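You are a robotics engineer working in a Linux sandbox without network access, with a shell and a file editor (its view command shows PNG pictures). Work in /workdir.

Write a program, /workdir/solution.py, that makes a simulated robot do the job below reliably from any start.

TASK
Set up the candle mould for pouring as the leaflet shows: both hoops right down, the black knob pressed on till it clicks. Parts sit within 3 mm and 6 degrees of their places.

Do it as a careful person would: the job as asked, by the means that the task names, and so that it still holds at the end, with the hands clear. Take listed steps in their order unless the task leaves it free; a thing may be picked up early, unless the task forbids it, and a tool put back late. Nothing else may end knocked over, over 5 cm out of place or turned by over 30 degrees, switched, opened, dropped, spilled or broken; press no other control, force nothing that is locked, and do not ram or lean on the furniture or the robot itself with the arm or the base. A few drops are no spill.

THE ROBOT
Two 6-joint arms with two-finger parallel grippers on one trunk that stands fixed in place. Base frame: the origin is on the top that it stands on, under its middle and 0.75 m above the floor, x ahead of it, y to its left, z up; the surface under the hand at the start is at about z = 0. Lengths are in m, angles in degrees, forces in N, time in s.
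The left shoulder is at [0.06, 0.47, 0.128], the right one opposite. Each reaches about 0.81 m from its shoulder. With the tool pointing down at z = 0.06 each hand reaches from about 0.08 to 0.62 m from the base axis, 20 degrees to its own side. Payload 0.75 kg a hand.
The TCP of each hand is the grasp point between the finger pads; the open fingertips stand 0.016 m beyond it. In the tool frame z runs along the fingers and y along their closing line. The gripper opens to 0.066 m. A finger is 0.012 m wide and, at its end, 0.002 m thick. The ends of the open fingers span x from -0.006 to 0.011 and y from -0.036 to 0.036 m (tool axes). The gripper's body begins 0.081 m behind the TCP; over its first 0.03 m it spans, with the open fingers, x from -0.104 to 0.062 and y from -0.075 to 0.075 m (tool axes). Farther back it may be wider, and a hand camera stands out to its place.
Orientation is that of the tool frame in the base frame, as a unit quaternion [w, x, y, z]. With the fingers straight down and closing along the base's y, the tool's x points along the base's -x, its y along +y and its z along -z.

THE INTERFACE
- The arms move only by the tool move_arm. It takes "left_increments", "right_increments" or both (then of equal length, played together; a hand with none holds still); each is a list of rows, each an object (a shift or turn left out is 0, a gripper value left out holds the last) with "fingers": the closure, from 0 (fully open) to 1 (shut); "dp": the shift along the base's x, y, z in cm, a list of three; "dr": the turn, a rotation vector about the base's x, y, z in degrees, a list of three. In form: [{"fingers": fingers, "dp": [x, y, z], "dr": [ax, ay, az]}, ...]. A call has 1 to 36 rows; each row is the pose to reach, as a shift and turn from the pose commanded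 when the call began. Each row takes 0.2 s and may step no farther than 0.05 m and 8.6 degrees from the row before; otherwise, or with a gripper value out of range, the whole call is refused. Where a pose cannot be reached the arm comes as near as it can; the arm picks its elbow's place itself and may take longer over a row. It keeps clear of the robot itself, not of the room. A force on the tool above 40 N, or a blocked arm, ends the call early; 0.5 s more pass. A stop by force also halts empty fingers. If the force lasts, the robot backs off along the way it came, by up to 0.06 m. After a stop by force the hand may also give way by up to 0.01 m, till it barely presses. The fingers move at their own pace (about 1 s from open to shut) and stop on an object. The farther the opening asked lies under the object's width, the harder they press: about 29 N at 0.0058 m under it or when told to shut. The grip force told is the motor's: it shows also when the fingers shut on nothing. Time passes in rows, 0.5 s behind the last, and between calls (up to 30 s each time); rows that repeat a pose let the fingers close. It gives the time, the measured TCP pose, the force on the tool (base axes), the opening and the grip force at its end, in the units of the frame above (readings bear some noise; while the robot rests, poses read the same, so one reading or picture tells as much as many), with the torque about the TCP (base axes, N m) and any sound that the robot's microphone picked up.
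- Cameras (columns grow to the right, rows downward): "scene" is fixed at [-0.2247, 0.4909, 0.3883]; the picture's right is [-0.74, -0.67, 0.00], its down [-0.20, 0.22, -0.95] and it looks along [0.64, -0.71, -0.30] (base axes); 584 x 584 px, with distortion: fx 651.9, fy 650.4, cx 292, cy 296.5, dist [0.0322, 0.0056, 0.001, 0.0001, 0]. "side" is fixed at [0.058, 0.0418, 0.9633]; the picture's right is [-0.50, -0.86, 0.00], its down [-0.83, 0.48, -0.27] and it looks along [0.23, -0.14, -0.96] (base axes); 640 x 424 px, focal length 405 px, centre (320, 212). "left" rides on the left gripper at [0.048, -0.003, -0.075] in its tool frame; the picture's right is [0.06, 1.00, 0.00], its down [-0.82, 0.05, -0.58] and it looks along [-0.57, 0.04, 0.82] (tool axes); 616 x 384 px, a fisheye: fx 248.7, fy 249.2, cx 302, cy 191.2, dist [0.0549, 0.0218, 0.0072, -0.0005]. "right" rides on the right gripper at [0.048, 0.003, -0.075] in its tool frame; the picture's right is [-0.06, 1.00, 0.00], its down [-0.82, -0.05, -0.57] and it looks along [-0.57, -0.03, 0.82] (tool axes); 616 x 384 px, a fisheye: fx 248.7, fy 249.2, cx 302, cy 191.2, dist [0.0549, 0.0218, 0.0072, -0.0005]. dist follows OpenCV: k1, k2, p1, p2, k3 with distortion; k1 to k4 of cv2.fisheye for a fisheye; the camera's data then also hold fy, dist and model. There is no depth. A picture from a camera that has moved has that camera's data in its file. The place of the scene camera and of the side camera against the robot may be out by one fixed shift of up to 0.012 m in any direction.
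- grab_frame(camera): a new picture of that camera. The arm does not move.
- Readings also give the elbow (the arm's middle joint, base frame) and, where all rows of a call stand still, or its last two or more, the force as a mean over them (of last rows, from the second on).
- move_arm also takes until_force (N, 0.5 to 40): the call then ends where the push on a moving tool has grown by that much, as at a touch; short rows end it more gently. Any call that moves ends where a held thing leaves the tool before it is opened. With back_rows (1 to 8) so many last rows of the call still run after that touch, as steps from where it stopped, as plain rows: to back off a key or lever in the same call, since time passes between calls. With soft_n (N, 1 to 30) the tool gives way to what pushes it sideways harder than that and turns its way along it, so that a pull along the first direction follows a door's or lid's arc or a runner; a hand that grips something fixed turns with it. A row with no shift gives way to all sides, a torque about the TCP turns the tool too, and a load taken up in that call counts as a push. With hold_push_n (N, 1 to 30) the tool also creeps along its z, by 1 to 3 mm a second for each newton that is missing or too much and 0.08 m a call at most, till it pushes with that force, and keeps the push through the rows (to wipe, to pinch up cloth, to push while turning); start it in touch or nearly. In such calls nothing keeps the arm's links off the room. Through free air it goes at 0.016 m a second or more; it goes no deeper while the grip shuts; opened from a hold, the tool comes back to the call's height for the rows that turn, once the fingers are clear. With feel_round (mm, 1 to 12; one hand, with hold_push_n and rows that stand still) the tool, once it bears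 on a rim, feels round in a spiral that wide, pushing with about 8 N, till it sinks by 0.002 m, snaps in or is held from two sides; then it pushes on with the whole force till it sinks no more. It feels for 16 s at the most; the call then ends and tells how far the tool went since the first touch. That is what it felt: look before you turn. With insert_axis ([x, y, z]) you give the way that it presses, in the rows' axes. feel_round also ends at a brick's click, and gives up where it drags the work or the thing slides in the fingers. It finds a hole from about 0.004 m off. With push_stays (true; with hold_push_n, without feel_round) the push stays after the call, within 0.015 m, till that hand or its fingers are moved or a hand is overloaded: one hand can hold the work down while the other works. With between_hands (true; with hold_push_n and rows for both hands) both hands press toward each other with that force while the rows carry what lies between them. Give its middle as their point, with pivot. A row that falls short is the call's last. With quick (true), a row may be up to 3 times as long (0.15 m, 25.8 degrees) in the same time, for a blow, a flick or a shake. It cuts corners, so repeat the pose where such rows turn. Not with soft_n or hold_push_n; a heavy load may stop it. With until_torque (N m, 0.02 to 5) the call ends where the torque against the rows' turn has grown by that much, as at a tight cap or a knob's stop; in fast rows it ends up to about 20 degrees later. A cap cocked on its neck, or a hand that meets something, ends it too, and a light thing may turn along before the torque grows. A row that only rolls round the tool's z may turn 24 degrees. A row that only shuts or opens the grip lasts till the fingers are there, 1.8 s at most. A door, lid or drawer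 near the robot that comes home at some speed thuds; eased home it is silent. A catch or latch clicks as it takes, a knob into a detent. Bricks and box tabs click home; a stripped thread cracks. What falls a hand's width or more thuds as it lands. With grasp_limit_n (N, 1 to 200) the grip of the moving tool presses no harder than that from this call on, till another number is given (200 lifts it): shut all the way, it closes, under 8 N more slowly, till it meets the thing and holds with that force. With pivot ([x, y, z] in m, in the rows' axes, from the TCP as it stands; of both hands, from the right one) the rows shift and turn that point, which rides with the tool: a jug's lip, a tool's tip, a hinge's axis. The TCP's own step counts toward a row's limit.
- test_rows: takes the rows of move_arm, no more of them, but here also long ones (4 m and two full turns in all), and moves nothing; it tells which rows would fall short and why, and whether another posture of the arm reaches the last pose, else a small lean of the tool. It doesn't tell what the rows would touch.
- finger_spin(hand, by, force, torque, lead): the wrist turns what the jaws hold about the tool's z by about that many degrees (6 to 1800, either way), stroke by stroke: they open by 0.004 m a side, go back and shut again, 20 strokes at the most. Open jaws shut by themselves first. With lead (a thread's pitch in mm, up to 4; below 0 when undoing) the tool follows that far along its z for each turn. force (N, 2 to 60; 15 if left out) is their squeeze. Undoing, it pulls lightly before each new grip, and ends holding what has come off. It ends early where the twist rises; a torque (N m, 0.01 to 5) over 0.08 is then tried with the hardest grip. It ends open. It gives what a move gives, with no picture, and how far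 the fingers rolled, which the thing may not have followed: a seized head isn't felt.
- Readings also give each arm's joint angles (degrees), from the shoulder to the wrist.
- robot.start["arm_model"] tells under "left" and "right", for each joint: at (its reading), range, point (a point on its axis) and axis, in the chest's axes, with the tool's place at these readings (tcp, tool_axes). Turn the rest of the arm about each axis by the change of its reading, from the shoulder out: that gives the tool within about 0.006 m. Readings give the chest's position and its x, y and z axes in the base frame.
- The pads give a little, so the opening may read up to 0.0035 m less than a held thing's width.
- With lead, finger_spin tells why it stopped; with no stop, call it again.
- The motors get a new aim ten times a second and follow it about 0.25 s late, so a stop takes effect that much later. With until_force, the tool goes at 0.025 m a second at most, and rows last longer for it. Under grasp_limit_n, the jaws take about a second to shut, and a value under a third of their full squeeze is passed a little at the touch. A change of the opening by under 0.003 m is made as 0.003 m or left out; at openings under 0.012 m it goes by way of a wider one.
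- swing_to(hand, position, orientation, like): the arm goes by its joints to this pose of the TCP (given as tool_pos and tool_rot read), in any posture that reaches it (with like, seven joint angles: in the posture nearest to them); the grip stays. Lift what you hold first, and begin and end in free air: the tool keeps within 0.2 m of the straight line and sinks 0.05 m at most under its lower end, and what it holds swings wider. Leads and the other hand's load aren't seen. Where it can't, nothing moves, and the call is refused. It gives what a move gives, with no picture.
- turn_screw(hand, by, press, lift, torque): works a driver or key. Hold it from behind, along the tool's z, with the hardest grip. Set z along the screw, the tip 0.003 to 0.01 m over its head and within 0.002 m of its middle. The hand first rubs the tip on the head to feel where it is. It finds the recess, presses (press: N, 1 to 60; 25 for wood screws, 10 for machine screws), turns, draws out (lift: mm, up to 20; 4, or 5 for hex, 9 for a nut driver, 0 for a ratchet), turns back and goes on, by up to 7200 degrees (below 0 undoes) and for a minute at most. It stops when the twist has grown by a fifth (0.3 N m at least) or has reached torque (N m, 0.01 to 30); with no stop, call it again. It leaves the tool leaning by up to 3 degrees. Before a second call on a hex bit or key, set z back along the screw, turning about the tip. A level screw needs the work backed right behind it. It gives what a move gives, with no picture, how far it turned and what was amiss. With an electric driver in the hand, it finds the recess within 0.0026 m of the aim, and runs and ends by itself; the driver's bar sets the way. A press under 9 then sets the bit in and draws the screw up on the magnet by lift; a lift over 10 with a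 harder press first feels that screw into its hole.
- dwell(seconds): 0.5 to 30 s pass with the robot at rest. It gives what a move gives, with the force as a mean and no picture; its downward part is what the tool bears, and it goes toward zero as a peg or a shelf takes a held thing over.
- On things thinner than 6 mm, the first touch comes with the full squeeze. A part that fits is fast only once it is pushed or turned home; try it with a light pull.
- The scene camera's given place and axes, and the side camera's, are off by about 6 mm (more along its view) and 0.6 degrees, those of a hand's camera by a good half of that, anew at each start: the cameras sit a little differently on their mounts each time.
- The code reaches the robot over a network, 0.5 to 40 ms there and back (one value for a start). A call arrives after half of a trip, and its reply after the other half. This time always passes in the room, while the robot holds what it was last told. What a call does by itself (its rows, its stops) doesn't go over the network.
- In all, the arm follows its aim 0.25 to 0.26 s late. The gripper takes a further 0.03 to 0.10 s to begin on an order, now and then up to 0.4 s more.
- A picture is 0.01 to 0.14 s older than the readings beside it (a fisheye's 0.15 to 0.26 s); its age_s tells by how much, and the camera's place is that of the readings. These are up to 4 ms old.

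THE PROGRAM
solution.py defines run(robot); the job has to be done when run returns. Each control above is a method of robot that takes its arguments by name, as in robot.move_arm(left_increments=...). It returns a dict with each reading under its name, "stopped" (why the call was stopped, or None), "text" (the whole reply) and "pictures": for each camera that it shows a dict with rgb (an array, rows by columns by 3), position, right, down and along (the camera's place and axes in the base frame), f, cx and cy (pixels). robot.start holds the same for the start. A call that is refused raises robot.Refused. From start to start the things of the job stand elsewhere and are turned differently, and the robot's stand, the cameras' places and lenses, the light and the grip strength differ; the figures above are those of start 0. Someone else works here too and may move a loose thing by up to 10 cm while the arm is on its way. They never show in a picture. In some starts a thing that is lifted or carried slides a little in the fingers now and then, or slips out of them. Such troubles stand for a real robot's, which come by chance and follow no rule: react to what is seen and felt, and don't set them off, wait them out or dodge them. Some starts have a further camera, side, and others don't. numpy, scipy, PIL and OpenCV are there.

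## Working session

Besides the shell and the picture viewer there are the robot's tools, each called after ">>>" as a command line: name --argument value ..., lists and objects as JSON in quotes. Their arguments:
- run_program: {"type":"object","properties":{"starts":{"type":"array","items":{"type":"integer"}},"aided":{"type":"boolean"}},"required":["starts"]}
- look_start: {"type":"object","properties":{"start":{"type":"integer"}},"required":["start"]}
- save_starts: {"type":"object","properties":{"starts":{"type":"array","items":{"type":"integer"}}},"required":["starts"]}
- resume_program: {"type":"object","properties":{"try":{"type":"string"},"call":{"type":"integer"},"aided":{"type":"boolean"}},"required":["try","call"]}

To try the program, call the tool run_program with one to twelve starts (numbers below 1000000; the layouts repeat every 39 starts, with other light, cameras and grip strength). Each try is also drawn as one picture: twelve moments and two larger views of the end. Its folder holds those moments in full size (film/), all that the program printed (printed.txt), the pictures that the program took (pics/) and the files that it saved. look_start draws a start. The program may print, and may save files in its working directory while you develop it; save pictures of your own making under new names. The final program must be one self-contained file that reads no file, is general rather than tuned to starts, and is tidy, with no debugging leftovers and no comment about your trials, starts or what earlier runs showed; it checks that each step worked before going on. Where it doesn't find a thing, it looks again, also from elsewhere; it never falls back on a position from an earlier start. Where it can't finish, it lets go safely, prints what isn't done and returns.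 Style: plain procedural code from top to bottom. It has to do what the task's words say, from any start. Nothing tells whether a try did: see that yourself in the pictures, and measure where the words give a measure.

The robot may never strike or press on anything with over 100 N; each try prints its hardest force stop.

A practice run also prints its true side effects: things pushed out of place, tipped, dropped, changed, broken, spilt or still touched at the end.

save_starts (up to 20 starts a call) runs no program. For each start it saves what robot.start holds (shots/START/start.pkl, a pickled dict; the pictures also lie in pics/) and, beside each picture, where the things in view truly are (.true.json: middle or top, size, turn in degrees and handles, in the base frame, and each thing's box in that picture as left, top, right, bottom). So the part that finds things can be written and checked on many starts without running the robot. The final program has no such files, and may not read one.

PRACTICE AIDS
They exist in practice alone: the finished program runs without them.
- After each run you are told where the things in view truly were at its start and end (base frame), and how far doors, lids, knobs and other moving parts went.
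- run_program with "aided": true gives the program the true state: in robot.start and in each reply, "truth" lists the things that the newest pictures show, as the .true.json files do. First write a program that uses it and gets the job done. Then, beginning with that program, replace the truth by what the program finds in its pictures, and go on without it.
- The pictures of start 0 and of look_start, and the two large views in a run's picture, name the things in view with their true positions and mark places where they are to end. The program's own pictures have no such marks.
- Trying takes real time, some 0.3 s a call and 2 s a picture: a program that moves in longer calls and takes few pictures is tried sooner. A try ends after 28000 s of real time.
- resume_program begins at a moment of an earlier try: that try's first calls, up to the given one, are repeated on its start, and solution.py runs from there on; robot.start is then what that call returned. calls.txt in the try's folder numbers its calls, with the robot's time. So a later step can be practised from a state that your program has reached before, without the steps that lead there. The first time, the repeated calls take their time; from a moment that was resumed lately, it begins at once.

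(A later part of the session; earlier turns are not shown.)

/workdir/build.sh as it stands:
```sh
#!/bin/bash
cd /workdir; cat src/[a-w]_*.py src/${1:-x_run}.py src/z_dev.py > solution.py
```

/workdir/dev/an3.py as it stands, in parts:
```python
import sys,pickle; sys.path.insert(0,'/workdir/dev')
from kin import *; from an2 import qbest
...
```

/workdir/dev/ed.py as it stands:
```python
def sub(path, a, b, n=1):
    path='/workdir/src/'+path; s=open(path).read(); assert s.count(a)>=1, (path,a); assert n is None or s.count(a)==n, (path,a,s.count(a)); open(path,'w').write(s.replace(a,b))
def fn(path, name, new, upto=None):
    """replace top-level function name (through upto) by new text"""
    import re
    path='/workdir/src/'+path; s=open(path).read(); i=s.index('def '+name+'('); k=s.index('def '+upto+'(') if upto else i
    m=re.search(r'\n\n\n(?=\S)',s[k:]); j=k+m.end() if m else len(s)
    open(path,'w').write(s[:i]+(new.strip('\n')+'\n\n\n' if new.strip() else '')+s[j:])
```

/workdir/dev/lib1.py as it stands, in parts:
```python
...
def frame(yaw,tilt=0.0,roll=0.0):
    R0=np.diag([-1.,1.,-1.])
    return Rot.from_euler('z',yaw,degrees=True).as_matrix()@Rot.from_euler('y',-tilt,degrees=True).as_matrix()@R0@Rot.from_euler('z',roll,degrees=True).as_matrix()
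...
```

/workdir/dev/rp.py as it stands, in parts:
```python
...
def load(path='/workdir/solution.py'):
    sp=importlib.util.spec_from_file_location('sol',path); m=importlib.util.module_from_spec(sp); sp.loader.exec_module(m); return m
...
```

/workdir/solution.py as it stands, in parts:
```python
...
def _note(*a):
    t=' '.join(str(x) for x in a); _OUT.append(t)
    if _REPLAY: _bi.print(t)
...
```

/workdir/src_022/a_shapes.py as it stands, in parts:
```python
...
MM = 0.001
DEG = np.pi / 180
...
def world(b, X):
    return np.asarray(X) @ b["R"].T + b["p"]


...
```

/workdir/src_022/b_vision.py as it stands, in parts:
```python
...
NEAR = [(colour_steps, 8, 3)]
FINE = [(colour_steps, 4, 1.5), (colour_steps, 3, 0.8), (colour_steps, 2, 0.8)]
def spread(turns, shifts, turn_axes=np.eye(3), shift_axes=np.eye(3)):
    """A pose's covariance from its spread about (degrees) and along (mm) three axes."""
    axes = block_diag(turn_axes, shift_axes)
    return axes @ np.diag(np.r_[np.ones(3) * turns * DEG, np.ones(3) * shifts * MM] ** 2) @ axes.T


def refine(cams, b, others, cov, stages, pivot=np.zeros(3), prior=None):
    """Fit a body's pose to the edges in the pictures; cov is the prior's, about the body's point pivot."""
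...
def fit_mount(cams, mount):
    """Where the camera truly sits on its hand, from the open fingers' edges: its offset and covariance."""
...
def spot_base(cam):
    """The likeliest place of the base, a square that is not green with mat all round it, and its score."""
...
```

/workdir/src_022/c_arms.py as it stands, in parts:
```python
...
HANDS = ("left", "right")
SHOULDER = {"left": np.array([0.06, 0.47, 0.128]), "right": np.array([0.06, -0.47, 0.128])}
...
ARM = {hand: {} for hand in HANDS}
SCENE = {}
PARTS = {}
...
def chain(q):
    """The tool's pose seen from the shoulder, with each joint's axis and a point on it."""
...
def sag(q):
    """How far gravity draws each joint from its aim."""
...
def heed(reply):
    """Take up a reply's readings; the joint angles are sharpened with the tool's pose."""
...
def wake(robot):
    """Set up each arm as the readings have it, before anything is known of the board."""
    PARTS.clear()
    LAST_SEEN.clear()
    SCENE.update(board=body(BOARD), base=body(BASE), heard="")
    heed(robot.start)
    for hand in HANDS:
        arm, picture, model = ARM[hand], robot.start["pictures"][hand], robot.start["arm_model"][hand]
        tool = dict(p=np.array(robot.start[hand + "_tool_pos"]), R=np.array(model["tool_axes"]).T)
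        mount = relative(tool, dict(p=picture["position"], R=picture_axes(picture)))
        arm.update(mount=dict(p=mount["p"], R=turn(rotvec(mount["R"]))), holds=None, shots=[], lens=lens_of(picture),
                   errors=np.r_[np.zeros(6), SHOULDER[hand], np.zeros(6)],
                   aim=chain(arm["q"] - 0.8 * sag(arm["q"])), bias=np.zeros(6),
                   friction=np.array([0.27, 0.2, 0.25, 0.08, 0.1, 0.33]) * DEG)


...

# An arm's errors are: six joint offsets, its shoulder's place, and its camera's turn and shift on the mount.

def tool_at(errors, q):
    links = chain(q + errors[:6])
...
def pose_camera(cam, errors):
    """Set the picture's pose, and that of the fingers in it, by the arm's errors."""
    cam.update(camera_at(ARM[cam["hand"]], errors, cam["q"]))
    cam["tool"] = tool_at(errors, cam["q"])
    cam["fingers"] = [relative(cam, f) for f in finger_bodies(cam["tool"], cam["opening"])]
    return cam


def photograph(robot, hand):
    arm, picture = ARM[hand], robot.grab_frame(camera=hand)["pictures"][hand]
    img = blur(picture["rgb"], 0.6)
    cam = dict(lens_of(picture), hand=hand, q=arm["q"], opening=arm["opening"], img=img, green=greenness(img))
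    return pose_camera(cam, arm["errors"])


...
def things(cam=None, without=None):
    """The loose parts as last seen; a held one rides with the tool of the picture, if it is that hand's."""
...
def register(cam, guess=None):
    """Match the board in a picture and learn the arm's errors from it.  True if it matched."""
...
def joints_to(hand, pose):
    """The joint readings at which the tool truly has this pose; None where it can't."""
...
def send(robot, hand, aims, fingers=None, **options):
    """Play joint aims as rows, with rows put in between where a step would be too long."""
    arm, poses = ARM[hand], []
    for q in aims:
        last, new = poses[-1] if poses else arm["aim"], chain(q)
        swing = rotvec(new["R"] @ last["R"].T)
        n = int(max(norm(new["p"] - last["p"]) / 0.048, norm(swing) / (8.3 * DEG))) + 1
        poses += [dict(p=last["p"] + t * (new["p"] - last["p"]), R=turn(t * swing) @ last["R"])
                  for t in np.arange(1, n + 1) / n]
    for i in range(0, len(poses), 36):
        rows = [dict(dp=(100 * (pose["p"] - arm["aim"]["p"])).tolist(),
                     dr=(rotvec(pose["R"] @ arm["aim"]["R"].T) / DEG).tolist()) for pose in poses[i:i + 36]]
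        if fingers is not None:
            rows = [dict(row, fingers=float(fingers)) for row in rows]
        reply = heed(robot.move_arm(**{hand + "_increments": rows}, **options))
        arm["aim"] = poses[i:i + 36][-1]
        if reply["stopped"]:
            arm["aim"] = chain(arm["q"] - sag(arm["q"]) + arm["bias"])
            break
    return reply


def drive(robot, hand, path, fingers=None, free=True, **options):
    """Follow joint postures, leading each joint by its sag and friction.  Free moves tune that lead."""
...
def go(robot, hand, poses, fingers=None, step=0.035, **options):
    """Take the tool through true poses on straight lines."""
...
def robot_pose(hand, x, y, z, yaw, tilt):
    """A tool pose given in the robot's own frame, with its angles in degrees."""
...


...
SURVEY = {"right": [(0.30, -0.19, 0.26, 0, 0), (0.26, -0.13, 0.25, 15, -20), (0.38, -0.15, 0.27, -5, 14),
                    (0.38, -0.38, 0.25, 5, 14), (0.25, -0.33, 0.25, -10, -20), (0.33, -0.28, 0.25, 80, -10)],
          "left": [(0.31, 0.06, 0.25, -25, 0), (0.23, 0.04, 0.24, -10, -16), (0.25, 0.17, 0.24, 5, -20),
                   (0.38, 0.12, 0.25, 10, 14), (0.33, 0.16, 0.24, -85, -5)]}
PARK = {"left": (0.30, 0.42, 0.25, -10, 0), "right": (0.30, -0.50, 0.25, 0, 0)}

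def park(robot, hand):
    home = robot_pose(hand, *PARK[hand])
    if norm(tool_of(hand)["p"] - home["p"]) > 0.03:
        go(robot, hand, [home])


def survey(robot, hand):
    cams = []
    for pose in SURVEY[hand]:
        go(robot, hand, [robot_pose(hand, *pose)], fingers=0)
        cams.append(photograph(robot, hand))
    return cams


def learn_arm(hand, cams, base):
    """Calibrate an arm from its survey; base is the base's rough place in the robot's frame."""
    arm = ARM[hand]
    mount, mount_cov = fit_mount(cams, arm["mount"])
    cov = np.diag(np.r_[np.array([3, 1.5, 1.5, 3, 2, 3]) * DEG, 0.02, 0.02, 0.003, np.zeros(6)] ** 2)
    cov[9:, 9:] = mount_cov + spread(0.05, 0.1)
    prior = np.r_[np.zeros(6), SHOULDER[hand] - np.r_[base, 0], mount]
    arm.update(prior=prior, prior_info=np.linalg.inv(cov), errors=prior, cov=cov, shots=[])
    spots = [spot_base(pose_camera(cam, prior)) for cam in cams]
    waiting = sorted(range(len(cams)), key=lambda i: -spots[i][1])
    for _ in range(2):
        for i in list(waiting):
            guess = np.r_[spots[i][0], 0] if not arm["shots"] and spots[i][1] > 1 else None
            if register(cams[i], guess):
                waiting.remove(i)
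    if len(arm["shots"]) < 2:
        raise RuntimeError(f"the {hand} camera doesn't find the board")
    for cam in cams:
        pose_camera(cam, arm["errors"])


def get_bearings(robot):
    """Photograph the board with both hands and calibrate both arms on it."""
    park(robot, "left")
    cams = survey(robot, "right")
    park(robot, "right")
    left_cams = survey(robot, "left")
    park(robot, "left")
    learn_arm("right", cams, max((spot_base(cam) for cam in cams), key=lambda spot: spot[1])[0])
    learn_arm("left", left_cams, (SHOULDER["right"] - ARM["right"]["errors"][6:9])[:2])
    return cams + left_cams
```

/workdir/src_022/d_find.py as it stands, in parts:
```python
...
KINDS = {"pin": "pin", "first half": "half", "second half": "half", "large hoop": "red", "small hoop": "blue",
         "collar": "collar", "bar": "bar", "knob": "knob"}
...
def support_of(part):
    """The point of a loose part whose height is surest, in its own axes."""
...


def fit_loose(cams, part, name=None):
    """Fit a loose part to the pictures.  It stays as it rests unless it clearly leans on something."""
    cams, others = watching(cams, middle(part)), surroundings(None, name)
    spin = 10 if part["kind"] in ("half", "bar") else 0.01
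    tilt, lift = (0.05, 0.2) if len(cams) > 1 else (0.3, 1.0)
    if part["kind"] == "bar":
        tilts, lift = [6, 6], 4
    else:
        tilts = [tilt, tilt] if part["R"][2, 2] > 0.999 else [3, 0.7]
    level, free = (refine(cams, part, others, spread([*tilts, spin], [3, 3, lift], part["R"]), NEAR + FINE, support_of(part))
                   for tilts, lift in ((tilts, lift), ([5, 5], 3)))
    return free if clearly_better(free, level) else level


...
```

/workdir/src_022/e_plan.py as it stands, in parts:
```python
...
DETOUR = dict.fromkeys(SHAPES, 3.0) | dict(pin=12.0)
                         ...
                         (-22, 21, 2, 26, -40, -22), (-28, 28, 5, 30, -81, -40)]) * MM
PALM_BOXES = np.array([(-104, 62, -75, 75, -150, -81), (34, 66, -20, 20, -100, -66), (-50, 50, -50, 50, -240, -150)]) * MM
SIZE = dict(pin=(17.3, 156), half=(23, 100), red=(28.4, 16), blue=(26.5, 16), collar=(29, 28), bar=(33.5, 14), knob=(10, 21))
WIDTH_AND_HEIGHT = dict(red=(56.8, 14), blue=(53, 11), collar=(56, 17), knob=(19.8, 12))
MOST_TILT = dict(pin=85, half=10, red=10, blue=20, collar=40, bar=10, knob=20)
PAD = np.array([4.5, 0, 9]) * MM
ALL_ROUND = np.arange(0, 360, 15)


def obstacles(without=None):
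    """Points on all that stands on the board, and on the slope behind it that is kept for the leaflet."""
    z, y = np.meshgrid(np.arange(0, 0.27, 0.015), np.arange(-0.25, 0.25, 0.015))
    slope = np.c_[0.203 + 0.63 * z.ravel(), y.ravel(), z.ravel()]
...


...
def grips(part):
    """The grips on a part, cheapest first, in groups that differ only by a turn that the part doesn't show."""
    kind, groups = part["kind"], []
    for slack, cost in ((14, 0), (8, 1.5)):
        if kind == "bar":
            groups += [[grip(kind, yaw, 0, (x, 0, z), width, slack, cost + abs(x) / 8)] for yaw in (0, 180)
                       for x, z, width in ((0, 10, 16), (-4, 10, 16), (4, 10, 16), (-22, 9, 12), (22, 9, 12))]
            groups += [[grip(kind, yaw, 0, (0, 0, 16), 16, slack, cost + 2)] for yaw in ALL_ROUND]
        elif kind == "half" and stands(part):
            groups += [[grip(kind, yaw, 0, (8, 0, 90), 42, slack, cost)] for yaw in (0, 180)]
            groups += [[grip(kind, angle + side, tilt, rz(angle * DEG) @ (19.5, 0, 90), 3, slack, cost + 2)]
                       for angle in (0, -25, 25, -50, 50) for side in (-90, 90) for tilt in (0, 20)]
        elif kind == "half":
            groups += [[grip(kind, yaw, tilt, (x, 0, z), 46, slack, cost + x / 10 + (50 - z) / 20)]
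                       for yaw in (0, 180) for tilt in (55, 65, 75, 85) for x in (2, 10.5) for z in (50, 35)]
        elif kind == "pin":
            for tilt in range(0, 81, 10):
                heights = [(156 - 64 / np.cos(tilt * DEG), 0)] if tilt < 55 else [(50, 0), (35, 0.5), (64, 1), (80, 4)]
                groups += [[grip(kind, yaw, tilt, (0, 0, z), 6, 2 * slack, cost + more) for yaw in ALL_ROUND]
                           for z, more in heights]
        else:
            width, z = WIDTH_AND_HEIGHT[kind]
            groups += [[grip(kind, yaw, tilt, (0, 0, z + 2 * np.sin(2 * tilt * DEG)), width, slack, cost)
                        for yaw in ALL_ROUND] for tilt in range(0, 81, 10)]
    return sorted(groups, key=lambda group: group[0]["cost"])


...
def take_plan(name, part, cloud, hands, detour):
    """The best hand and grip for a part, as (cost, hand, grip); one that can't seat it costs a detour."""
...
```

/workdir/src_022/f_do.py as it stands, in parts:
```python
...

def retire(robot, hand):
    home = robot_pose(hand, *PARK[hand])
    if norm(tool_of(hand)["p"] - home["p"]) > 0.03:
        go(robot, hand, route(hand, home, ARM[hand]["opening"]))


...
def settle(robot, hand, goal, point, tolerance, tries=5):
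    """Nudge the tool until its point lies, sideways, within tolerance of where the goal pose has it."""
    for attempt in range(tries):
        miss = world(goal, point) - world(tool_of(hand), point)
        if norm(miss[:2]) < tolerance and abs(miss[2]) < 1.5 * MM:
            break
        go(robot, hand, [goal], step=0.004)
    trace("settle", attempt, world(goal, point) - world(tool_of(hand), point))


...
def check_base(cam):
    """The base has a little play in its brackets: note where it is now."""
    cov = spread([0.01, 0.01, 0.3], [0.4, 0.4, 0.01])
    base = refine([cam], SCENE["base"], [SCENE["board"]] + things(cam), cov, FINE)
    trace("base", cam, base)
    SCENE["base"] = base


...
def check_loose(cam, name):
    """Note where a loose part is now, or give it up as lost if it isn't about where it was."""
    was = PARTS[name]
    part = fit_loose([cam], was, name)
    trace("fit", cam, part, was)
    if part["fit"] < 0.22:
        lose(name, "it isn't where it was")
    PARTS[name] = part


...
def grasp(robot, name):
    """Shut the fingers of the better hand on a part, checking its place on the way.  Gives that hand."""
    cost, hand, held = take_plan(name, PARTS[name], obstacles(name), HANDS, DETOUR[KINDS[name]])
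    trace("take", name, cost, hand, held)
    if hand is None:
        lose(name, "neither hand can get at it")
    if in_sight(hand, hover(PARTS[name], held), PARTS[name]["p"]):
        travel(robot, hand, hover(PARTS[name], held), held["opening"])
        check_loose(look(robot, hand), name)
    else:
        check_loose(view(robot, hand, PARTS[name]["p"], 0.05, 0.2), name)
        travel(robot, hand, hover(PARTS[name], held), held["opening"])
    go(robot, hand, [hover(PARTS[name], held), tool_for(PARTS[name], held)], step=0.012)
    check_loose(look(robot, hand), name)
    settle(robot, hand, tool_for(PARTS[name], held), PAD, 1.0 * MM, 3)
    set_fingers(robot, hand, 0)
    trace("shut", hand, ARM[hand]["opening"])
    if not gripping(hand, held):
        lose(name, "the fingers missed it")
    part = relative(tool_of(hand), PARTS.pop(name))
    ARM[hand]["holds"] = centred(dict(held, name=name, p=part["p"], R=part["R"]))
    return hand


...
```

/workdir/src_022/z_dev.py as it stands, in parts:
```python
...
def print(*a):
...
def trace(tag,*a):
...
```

```bash
cd /workdir; cat > /tmp/e.py <<'EOF'
import sys; sys.path.insert(0,'/workdir/dev')
from ed import *
sub('f_do.py','''    for attempt in range(tries):
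        miss = world(goal''','''    for _ in range(tries):
        miss = world(goal''')
sub('f_do.py','trace("settle", attempt,','trace("settle", _,')
sub('f_do.py','''    was = PARTS[name]
    part = fit_loose([cam], was, name)
    trace("fit", cam, part, was)''','''    part = fit_loose([cam], PARTS[name], name)
    trace("fit", cam, part, PARTS[name])''')
sub('f_do.py','''    cost, hand, held = take_plan(name, PARTS[name], obstacles(name), HANDS, DETOUR[KINDS[name]])
    trace("take", name, cost, hand, held)''','''    _, hand, held = take_plan(name, PARTS[name], obstacles(name), HANDS, DETOUR[KINDS[name]])
    trace("take", name, _, hand, held)''')
sub('f_do.py','''    base = refine([cam], SCENE["base"], [SCENE["board"]] + things(cam), cov, FINE)
    trace("base", cam, base)
    SCENE["base"] = base
''','''    SCENE["base"] = refine([cam], SCENE["base"], [SCENE["board"]] + things(cam), cov, FINE)
''')
sub('d_find.py','''    level, free = (refine(cams, part, others, spread([*tilts, spin], [3, 3, lift], part["R"]), NEAR + FINE, support_of(part))
                   for tilts, lift in ((tilts, lift), ([5, 5], 3)))
''','''    covs = spread([*tilts, spin], [3, 3, lift], part["R"]), spread([5, 5, spin], 3, part["R"])
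    level, free = (refine(cams, part, others, cov, NEAR + FINE, support_of(part)) for cov in covs)
''')
sub('e_plan.py','''PALM_BOXES = np.array([(-104, 62, -75, 75, -150, -81), (34, 66, -20, 20, -100, -66), (-50, 50, -50, 50, -240, -150)]) * MM
SIZE = dict(pin=(17.3, 156), half=(23, 100), red=(28.4, 16), blue=(26.5, 16), collar=(29, 28), bar=(33.5, 14), knob=(10, 21))
WIDTH_AND_HEIGHT = dict(red=(56.8, 14), blue=(53, 11), collar=(56, 17), knob=(19.8, 12))
MOST_TILT = dict(pin=85, half=10, red=10, blue=20, collar=40, bar=10, knob=20)
PAD = np.array([4.5, 0, 9]) * MM
''','''PALM_BOXES = np.array([(-104, 62, -75, 75, -150, -81), (34, 66, -20, 20, -100, -66),
                       (-50, 50, -50, 50, -240, -150)]) * MM
PAD = np.array([4.5, 0, 9]) * MM

# Each kind's radius and height (mm); the width and height at which a round one is pinched; and the greatest slant
# of a grip (degrees) with which it can still be seated.
SIZE = dict(pin=(17.3, 156), half=(23, 100), red=(28.4, 16), blue=(26.5, 16), collar=(29, 28), bar=(33.5, 14),
            knob=(10, 21))
PINCH = dict(red=(56.8, 14), blue=(53, 11), collar=(56, 17), knob=(19.8, 12))
MOST_TILT = dict(pin=85, half=10, red=10, blue=20, collar=40, bar=10, knob=20)
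''')
sub('e_plan.py','WIDTH_AND_HEIGHT[kind]','PINCH[kind]')
sub('c_arms.py','''        reply = heed(robot.move_arm(**{hand + "_increments": rows}, **options))
''','''        try:
            reply = heed(robot.move_arm(**{hand + "_increments": rows}))
        except robot.Refused as refusal:
            raise RuntimeError(f"a move was refused: {refusal}") from refusal
''')
EOF
python3 /tmp/e.py; grep -n "options" src/c_arms.py src/f_do.py src/x_run.py; grep -n "free=\|until_\|quick\|soft_n" src/*.py | cut -c1-140
```

```text
src/c_arms.py:232:def send(robot, hand, aims, fingers=None, **options):
src/c_arms.py:257:def drive(robot, hand, path, fingers=None, free=True, **options):
src/c_arms.py:266:    reply = send(robot, hand, aims + [aims[-1], aims[-1], neutral], fingers, **options)
src/c_arms.py:278:def go(robot, hand, poses, fingers=None, step=0.035, **options):
src/c_arms.py:286:    return drive(robot, hand, path[1:], fingers, **options)
src/c_arms.py:257:def drive(robot, hand, path, fingers=None, free=True, **options):
src/f_do.py:194:    go(robot, hand, [over_place(-0.002)], step=0.004, free=False)
src/f_do.py:213:    drive(robot, hand, [arm["q"] + [0, share * swing, 0, 0, 0, 0] for share in (0.4, 0.7, 1)], free=False)
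src/f_do.py:226:        go(robot, hand, [over_base(hand, z, yaw, aside)], step=0.004, free=False)
src/f_do.py:240:        go(robot, hand, [over_base(hand, z, yaw)], step=0.003, free=False)
src/f_do.py:272:        go(robot, hand, [over_base(hand, seat["rim"] + 7, yaw, 1.5 * side)], step=0.006, free=False)
src/f_do.py:323:        go(robot, hand, [over_base(hand, z, yaw)], step=0.004, free=False)
src/f_do.py:343:                go(robot, hand, [raised(tool_of(hand), rise)], step=0.01, free=False)
```

```bash
cd /workdir; cat > /tmp/e.py <<'EOF'
import sys; sys.path.insert(0,'/workdir/dev')
from ed import *
sub('c_arms.py','def send(robot, hand, aims, fingers=None, **options):','def send(robot, hand, aims, fingers=None):')
sub('c_arms.py','def drive(robot, hand, path, fingers=None, free=True, **options):','def drive(robot, hand, path, fingers=None, free=True):')
sub('c_arms.py','neutral], fingers, **options)','neutral], fingers)')
sub('c_arms.py','def go(robot, hand, poses, fingers=None, step=0.035, **options):','def go(robot, hand, poses, fingers=None, step=0.035, free=True):')
sub('c_arms.py','path[1:], fingers, **options)','path[1:], fingers, free)')
fn('c_arms.py','park','''
def park(robot, hand):
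    """Take a hand that is high over the board straight out to its side."""
    go(robot, hand, [robot_pose(hand, *PARK[hand])])


def survey(robot, hand, shift):
    cams = []
    for pose in SURVEY[hand]:
        go(robot, hand, [robot_pose(hand, *np.add(pose, shift))], fingers=0)
        cams.append(photograph(robot, hand))
    park(robot, hand)
    return cams


def learn_arm(hand, cams, base):
    """Calibrate an arm from its survey; base is the base's rough place in the robot's frame.  True if it worked."""
    arm = ARM[hand]
    mount, mount_cov = fit_mount(cams, arm["mount"])
    cov = np.diag(np.r_[np.array([3, 1.5, 1.5, 3, 2, 3]) * DEG, 0.02, 0.02, 0.003, np.zeros(6)] ** 2)
    cov[9:, 9:] = mount_cov + spread(0.05, 0.1)
    prior = np.r_[np.zeros(6), SHOULDER[hand] - np.r_[base, 0], mount]
    arm.update(prior=prior, prior_info=np.linalg.inv(cov), errors=prior, cov=cov, shots=[])
    spots = [spot_base(pose_camera(cam, prior)) for cam in cams]
    waiting = sorted(range(len(cams)), key=lambda i: -spots[i][1])
    for _ in range(2):
        for i in list(waiting):
            guess = np.r_[spots[i][0], 0] if not arm["shots"] and spots[i][1] > 1 else None
            if register(cams[i], guess):
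                waiting.remove(i)
    for cam in cams:
        pose_camera(cam, arm["errors"])
    return len(arm["shots"]) > 2


def get_bearings(robot):
    """Photograph the board with both hands and calibrate both arms on it.  If that fails, look from elsewhere."""
    park(robot, "left")
    for shift in ((0, 0, 0, 0, 0), (0.02, 0.03, 0.02, 12, 0), (-0.02, -0.03, 0.02, -12, 0)):
        right, left = survey(robot, "right", shift), survey(robot, "left", shift)
        base = max((spot_base(cam) for cam in right), key=lambda spot: spot[1])[0]
        if learn_arm("right", right, base):
            if learn_arm("left", left, (SHOULDER["right"] - ARM["right"]["errors"][6:9])[:2]):
                return right + left
        for hand in HANDS:
            ARM[hand]["errors"] = no_errors(hand)
    raise LookupError("the board is nowhere to be seen")
''',upto='get_bearings')
sub('c_arms.py','''                   errors=np.r_[np.zeros(6), SHOULDER[hand], np.zeros(6)],
                   aim=chain(arm["q"] - 0.8 * sag(arm["q"])), bias=np.zeros(6),
''','''                   errors=no_errors(hand), aim=chain(arm["q"] - 0.8 * sag(arm["q"])), bias=np.zeros(6),
''')
sub('c_arms.py','''# An arm's errors are: six joint offsets, its shoulder's place, and its camera's turn and shift on the mount.

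def tool_at''','''def no_errors(hand):
    """An arm's errors are six joint offsets, its shoulder's place, and its camera's turn and shift on the mount."""
    return np.r_[np.zeros(6), SHOULDER[hand], np.zeros(6)]


def tool_at''')
sub('f_do.py','''def retire(robot, hand):
''','''def retire(robot, hand):
    """Take a hand out to its side by a clear way."""
''')
EOF
python3 /tmp/e.py; grep -h "register" runs/0{19,20,22}*/notes.txt | awk '{n=substr($2,4)+0; if(n==11) print}' | sort | uniq -c | sort -rn | head -20; cat dev/replay.py | head -60
```

```text
      1   register pic11 0.75/476 (-7.9 1.1 -3.1)
      1   register pic11 0.73/325 (-2.9 -1.2 -0.4)
      1   register pic11 0.71/587 (-3.0 -0.1 -0.1)
      1   register pic11 0.67/465 (1.5 1.3 -2.4)
      1   register pic11 0.67/445 (-1.5 -2.0 2.2)
      1   register pic11 0.67/441 (-1.4 -2.6 1.3)
      1   register pic11 0.66/554 (-4.0 -1.0 0.8)
      1   register pic11 0.66/461 (2.3 1.0 -1.8)
      1   register pic11 0.66/230 (-0.5 -0.3 -3.7)
      1   register pic11 0.65/468 (-0.8 0.2 -4.6)
      1   register pic11 0.61/430 (-0.1 0.4 -3.6)
      1   register pic11 0.59/506 (-2.3 -3.2 -0.0)
      1   register pic11 0.59/505 (-2.5 -3.6 -0.0)
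      1   register pic11 0.56/389 (15.8 -0.1 7.0)
from rp import *
S=load(); ims=[]
want=[int(a) for a in sys.argv[2:] if a.isdigit()]
def hook(tag,*a):
    if tag in('fit','held') and S._npic() in want:
        cam,b=a[0],a[1]; e=S.seen_edges(cam,b,S.surroundings(cam,b.get('name')))
        e2=S.seen_edges(cam,S.body(S.BOARD+S.BASE),S.things(cam))
        ims.append(draw(cam,[(e['uv'],(255,0,255)),(e2['uv'],(0,255,255))] if 'raw' not in sys.argv else [],3 if 'z' in sys.argv else 1.5,(190,10,420,220) if 'z' in sys.argv else (90,0,520,300),text=f'{S._npic()} {tag}'))
S._HOOK.append(hook)
try: S.run(Fake(sys.argv[1]))
except End: pass
if ims: tile(ims,3)
```

```bash
cd /workdir; ./build.sh; cat dev/rp.py | head -40; cat > /tmp/t.py <<'EOF'
import sys,glob,pickle,collections
sys.path.insert(0,'/workdir'); import solution as S, numpy as np
c=collections.Counter()
for f in sorted(glob.glob('runs/0[12]*/mark_25.pkl')):
    a,s,p,l=pickle.load(open(f,'rb')); c[len(a['right']['shots']),len(a['left']['shots'])]+=1
print(c)
for h in S.HANDS:
    S.ARM[h]['errors']=S.no_errors(h)
    for shift in ((0, 0, 0, 0, 0), (0.02, 0.03, 0.02, 12, 0), (-0.02, -0.03, 0.02, -12, 0)):
        print(h,[None if (q:=S.joints_to(h,S.robot_pose(h,*np.add(p,shift)))) is None else (q/S.DEG).round().astype(int)[[2,4,5]].tolist() for p in S.SURVEY[h]])
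EOF
python3 /tmp/t.py
```

```text
import pickle,sys,os,numpy as np,cv2,importlib.util
from PIL import Image
np.set_printoptions(precision=2,suppress=True,linewidth=200)
os.environ['REPLAY']='1'
def load(path='/workdir/solution.py'):
    sp=importlib.util.spec_from_file_location('sol',path); m=importlib.util.module_from_spec(sp); sp.loader.exec_module(m); return m
class End(BaseException): pass
class Fake:
    Refused=type('Refused',(Exception,),{})
    def __init__(s,run): s.L=pickle.load(open(f'/workdir/runs/{run}/log.pkl','rb')); s.start=s.L[0][2]; s.i=0
    def __getattr__(s,n):
        def call(**k):
            s.i+=1
            if s.i>=len(s.L) or s.L[s.i][0]!=n: print('replay ends at',s.i,n); raise End()
            return s.L[s.i][2]
        return call
def draw(cam,sets,s=2,box=None,gamma=0.8,text=''):
    x0,y0,x1,y1=box or (0,0,616,384)
    im=(255*(np.clip(cam['img'][y0:y1,x0:x1],0,255)/255.)**gamma).astype(np.uint8)
    im=cv2.resize(im,None,fx=s,fy=s,interpolation=cv2.INTER_CUBIC)
    for uv,col in sets:
        for u,v in uv:
            if abs(u)<2000 and abs(v)<2000: cv2.circle(im,(int(((u-x0+.5)*s-.5)*16),int(((v-y0+.5)*s-.5)*16)),10,col,-1,cv2.LINE_AA,4)
    cv2.putText(im,text,(4,14),0,.5,(255,255,0),1,cv2.LINE_AA)
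    return im
def tile(ims,cols,out='/workdir/pics/m.png'):
    w=max(i.shape[1] for i in ims);h=max(i.shape[0] for i in ims)
    W=np.zeros((h*((len(ims)+cols-1)//cols),w*min(cols,len(ims)),3),np.uint8)
    for k,im in enumerate(ims): W[(k//cols)*h:(k//cols)*h+im.shape[0],(k%cols)*w:(k%cols)*w+im.shape[1]]=im if im.ndim==3 else im[...,None]
    Image.fromarray(W).save(out)
Counter({(6, 5): 60})
left [[46, 106, -34], [45, 114, -58], [82, 103, -56], [61, 93, -61], [70, 100, 35]]
left [[46, 109, -42], [52, 112, -65], [83, 104, -62], [56, 99, -68], [68, 104, 28]]
left [[23, 119, -25], None, [72, 110, -52], [54, 97, -52], [62, 105, 43]]
right [[81, 97, 49], [64, 113, 42], [65, 93, 54], [102, 78, 13], [103, 107, 38], [87, 101, -42]]
right [[67, 103, 38], None, [48, 99, 40], [93, 82, 3], [91, 112, 32], [76, 105, -52]]
right [[85, 99, 61], [74, 111, 53], [68, 97, 65], [102, 83, 22], [105, 110, 45], [90, 105, -33]]
```

```bash
cd /workdir; sed -i 's/for shift in ((0, 0, 0, 0, 0), (0.02, 0.03, 0.02, 12, 0), (-0.02, -0.03, 0.02, -12, 0)):/for shift in ((0, 0, 0, 0, 0), (0.03, 0, 0.01, 15, 6), (0.01, 0, 0.03, -15, 6)):/' src/c_arms.py /tmp/t.py; ./build.sh; python3 /tmp/t.py | tail -6
cat > final.sh <<'EOF'
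#!/bin/bash
cd /workdir; python3 - <<'PY'
import glob,re
parts=[open(f).read().strip('\n') for f in sorted(glob.glob('src/[a-w]_*.py'))+['src/x_run.py']]
s='\n\n\n'.join(parts)+'\n'
s=re.sub(r'^ +trace\(.*\)\n','',s,flags=re.M)
open('solution.py','w').write(s)
PY
EOF
chmod +x final.sh
```

```text
left [[46, 106, -34], [45, 114, -58], [82, 103, -56], [61, 93, -61], [70, 100, 35]]
left [[42, 105, -46], [43, 111, -69], [80, 100, -69], [49, 100, -73], [67, 98, 24]]
left [[43, 105, -18], None, [73, 109, -44], [61, 89, -46], [66, 101, 52]]
right [[81, 97, 49], [64, 113, 42], [65, 93, 54], [102, 78, 13], [103, 107, 38], [87, 101, -42]]
right [[79, 93, 32], [57, 116, 25], [66, 86, 37], [100, 73, -7], [96, 107, 24], [83, 98, -61]]
right [[75, 100, 65], [61, 112, 56], [54, 101, 67], [98, 79, 32], [98, 106, 54], [81, 103, -30]]
```

```bash
cd /workdir; sed -i 's/(0.01, 0, 0.03, -15, 6))/(0.025, 0, 0.025, -15, 6))/' src/c_arms.py /tmp/t.py; ./build.sh; python3 /tmp/t.py | tail -6; cat mkresume.sh
cat >> solution.py <<'EOF'

# dev: make the first survey count as failed on some starts
_la=learn_arm; _N=[0]
def learn_arm(hand,cams,base):
    ok=_la(hand,cams,base); _N[0]+=1; _note('learn',hand,ok,len(ARM[hand]['shots']))
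    return ok and _N[0]>(1 if ARM['left']['lens']['focal'][0]*10%2<1 else 2)
EOF
```

```text
left [[46, 106, -34], [45, 114, -58], [82, 103, -56], [61, 93, -61], [70, 100, 35]]
left [[42, 105, -46], [43, 111, -69], [80, 100, -69], [49, 100, -73], [67, 98, 24]]
left [[40, 106, -16], None, [72, 109, -42], [59, 89, -45], [64, 101, 54]]
right [[81, 97, 49], [64, 113, 42], [65, 93, 54], [102, 78, 13], [103, 107, 38], [87, 101, -42]]
right [[79, 93, 32], [57, 116, 25], [66, 86, 37], [100, 73, -7], [96, 107, 24], [83, 98, -61]]
right [[74, 99, 63], [59, 112, 55], [52, 101, 66], [96, 78, 31], [97, 106, 52], [80, 103, -31]]
#!/bin/bash
# mkresume.sh RUN CALL first_name [extra python file]
cd /workdir; { cat src/[a-w]_*.py src/x_run.py; [ -n "$4" ] && cat $4; cat <<P

def run(robot):
    _resume(robot,'$1/mark_$2.pkl'); heed(robot.start)
    todo = list(KINDS); todo = todo[todo.index("$3"):]
    if 'prelude' in globals(): prelude(robot)
    try:
        while todo and install(robot, todo[0]):
            todo.pop(0)
            if globals().get('ONLY') and len(KINDS)-len(todo)>=ONLY: break
    except (RuntimeError, LookupError) as trouble:
        print(f"{todo[0]}: {trouble}")
    stand_clear(robot)
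    print("Not done: " + ", ".join(todo) if todo else "The mould is set up.")
P
cat src/z_dev.py; } > solution.py
```

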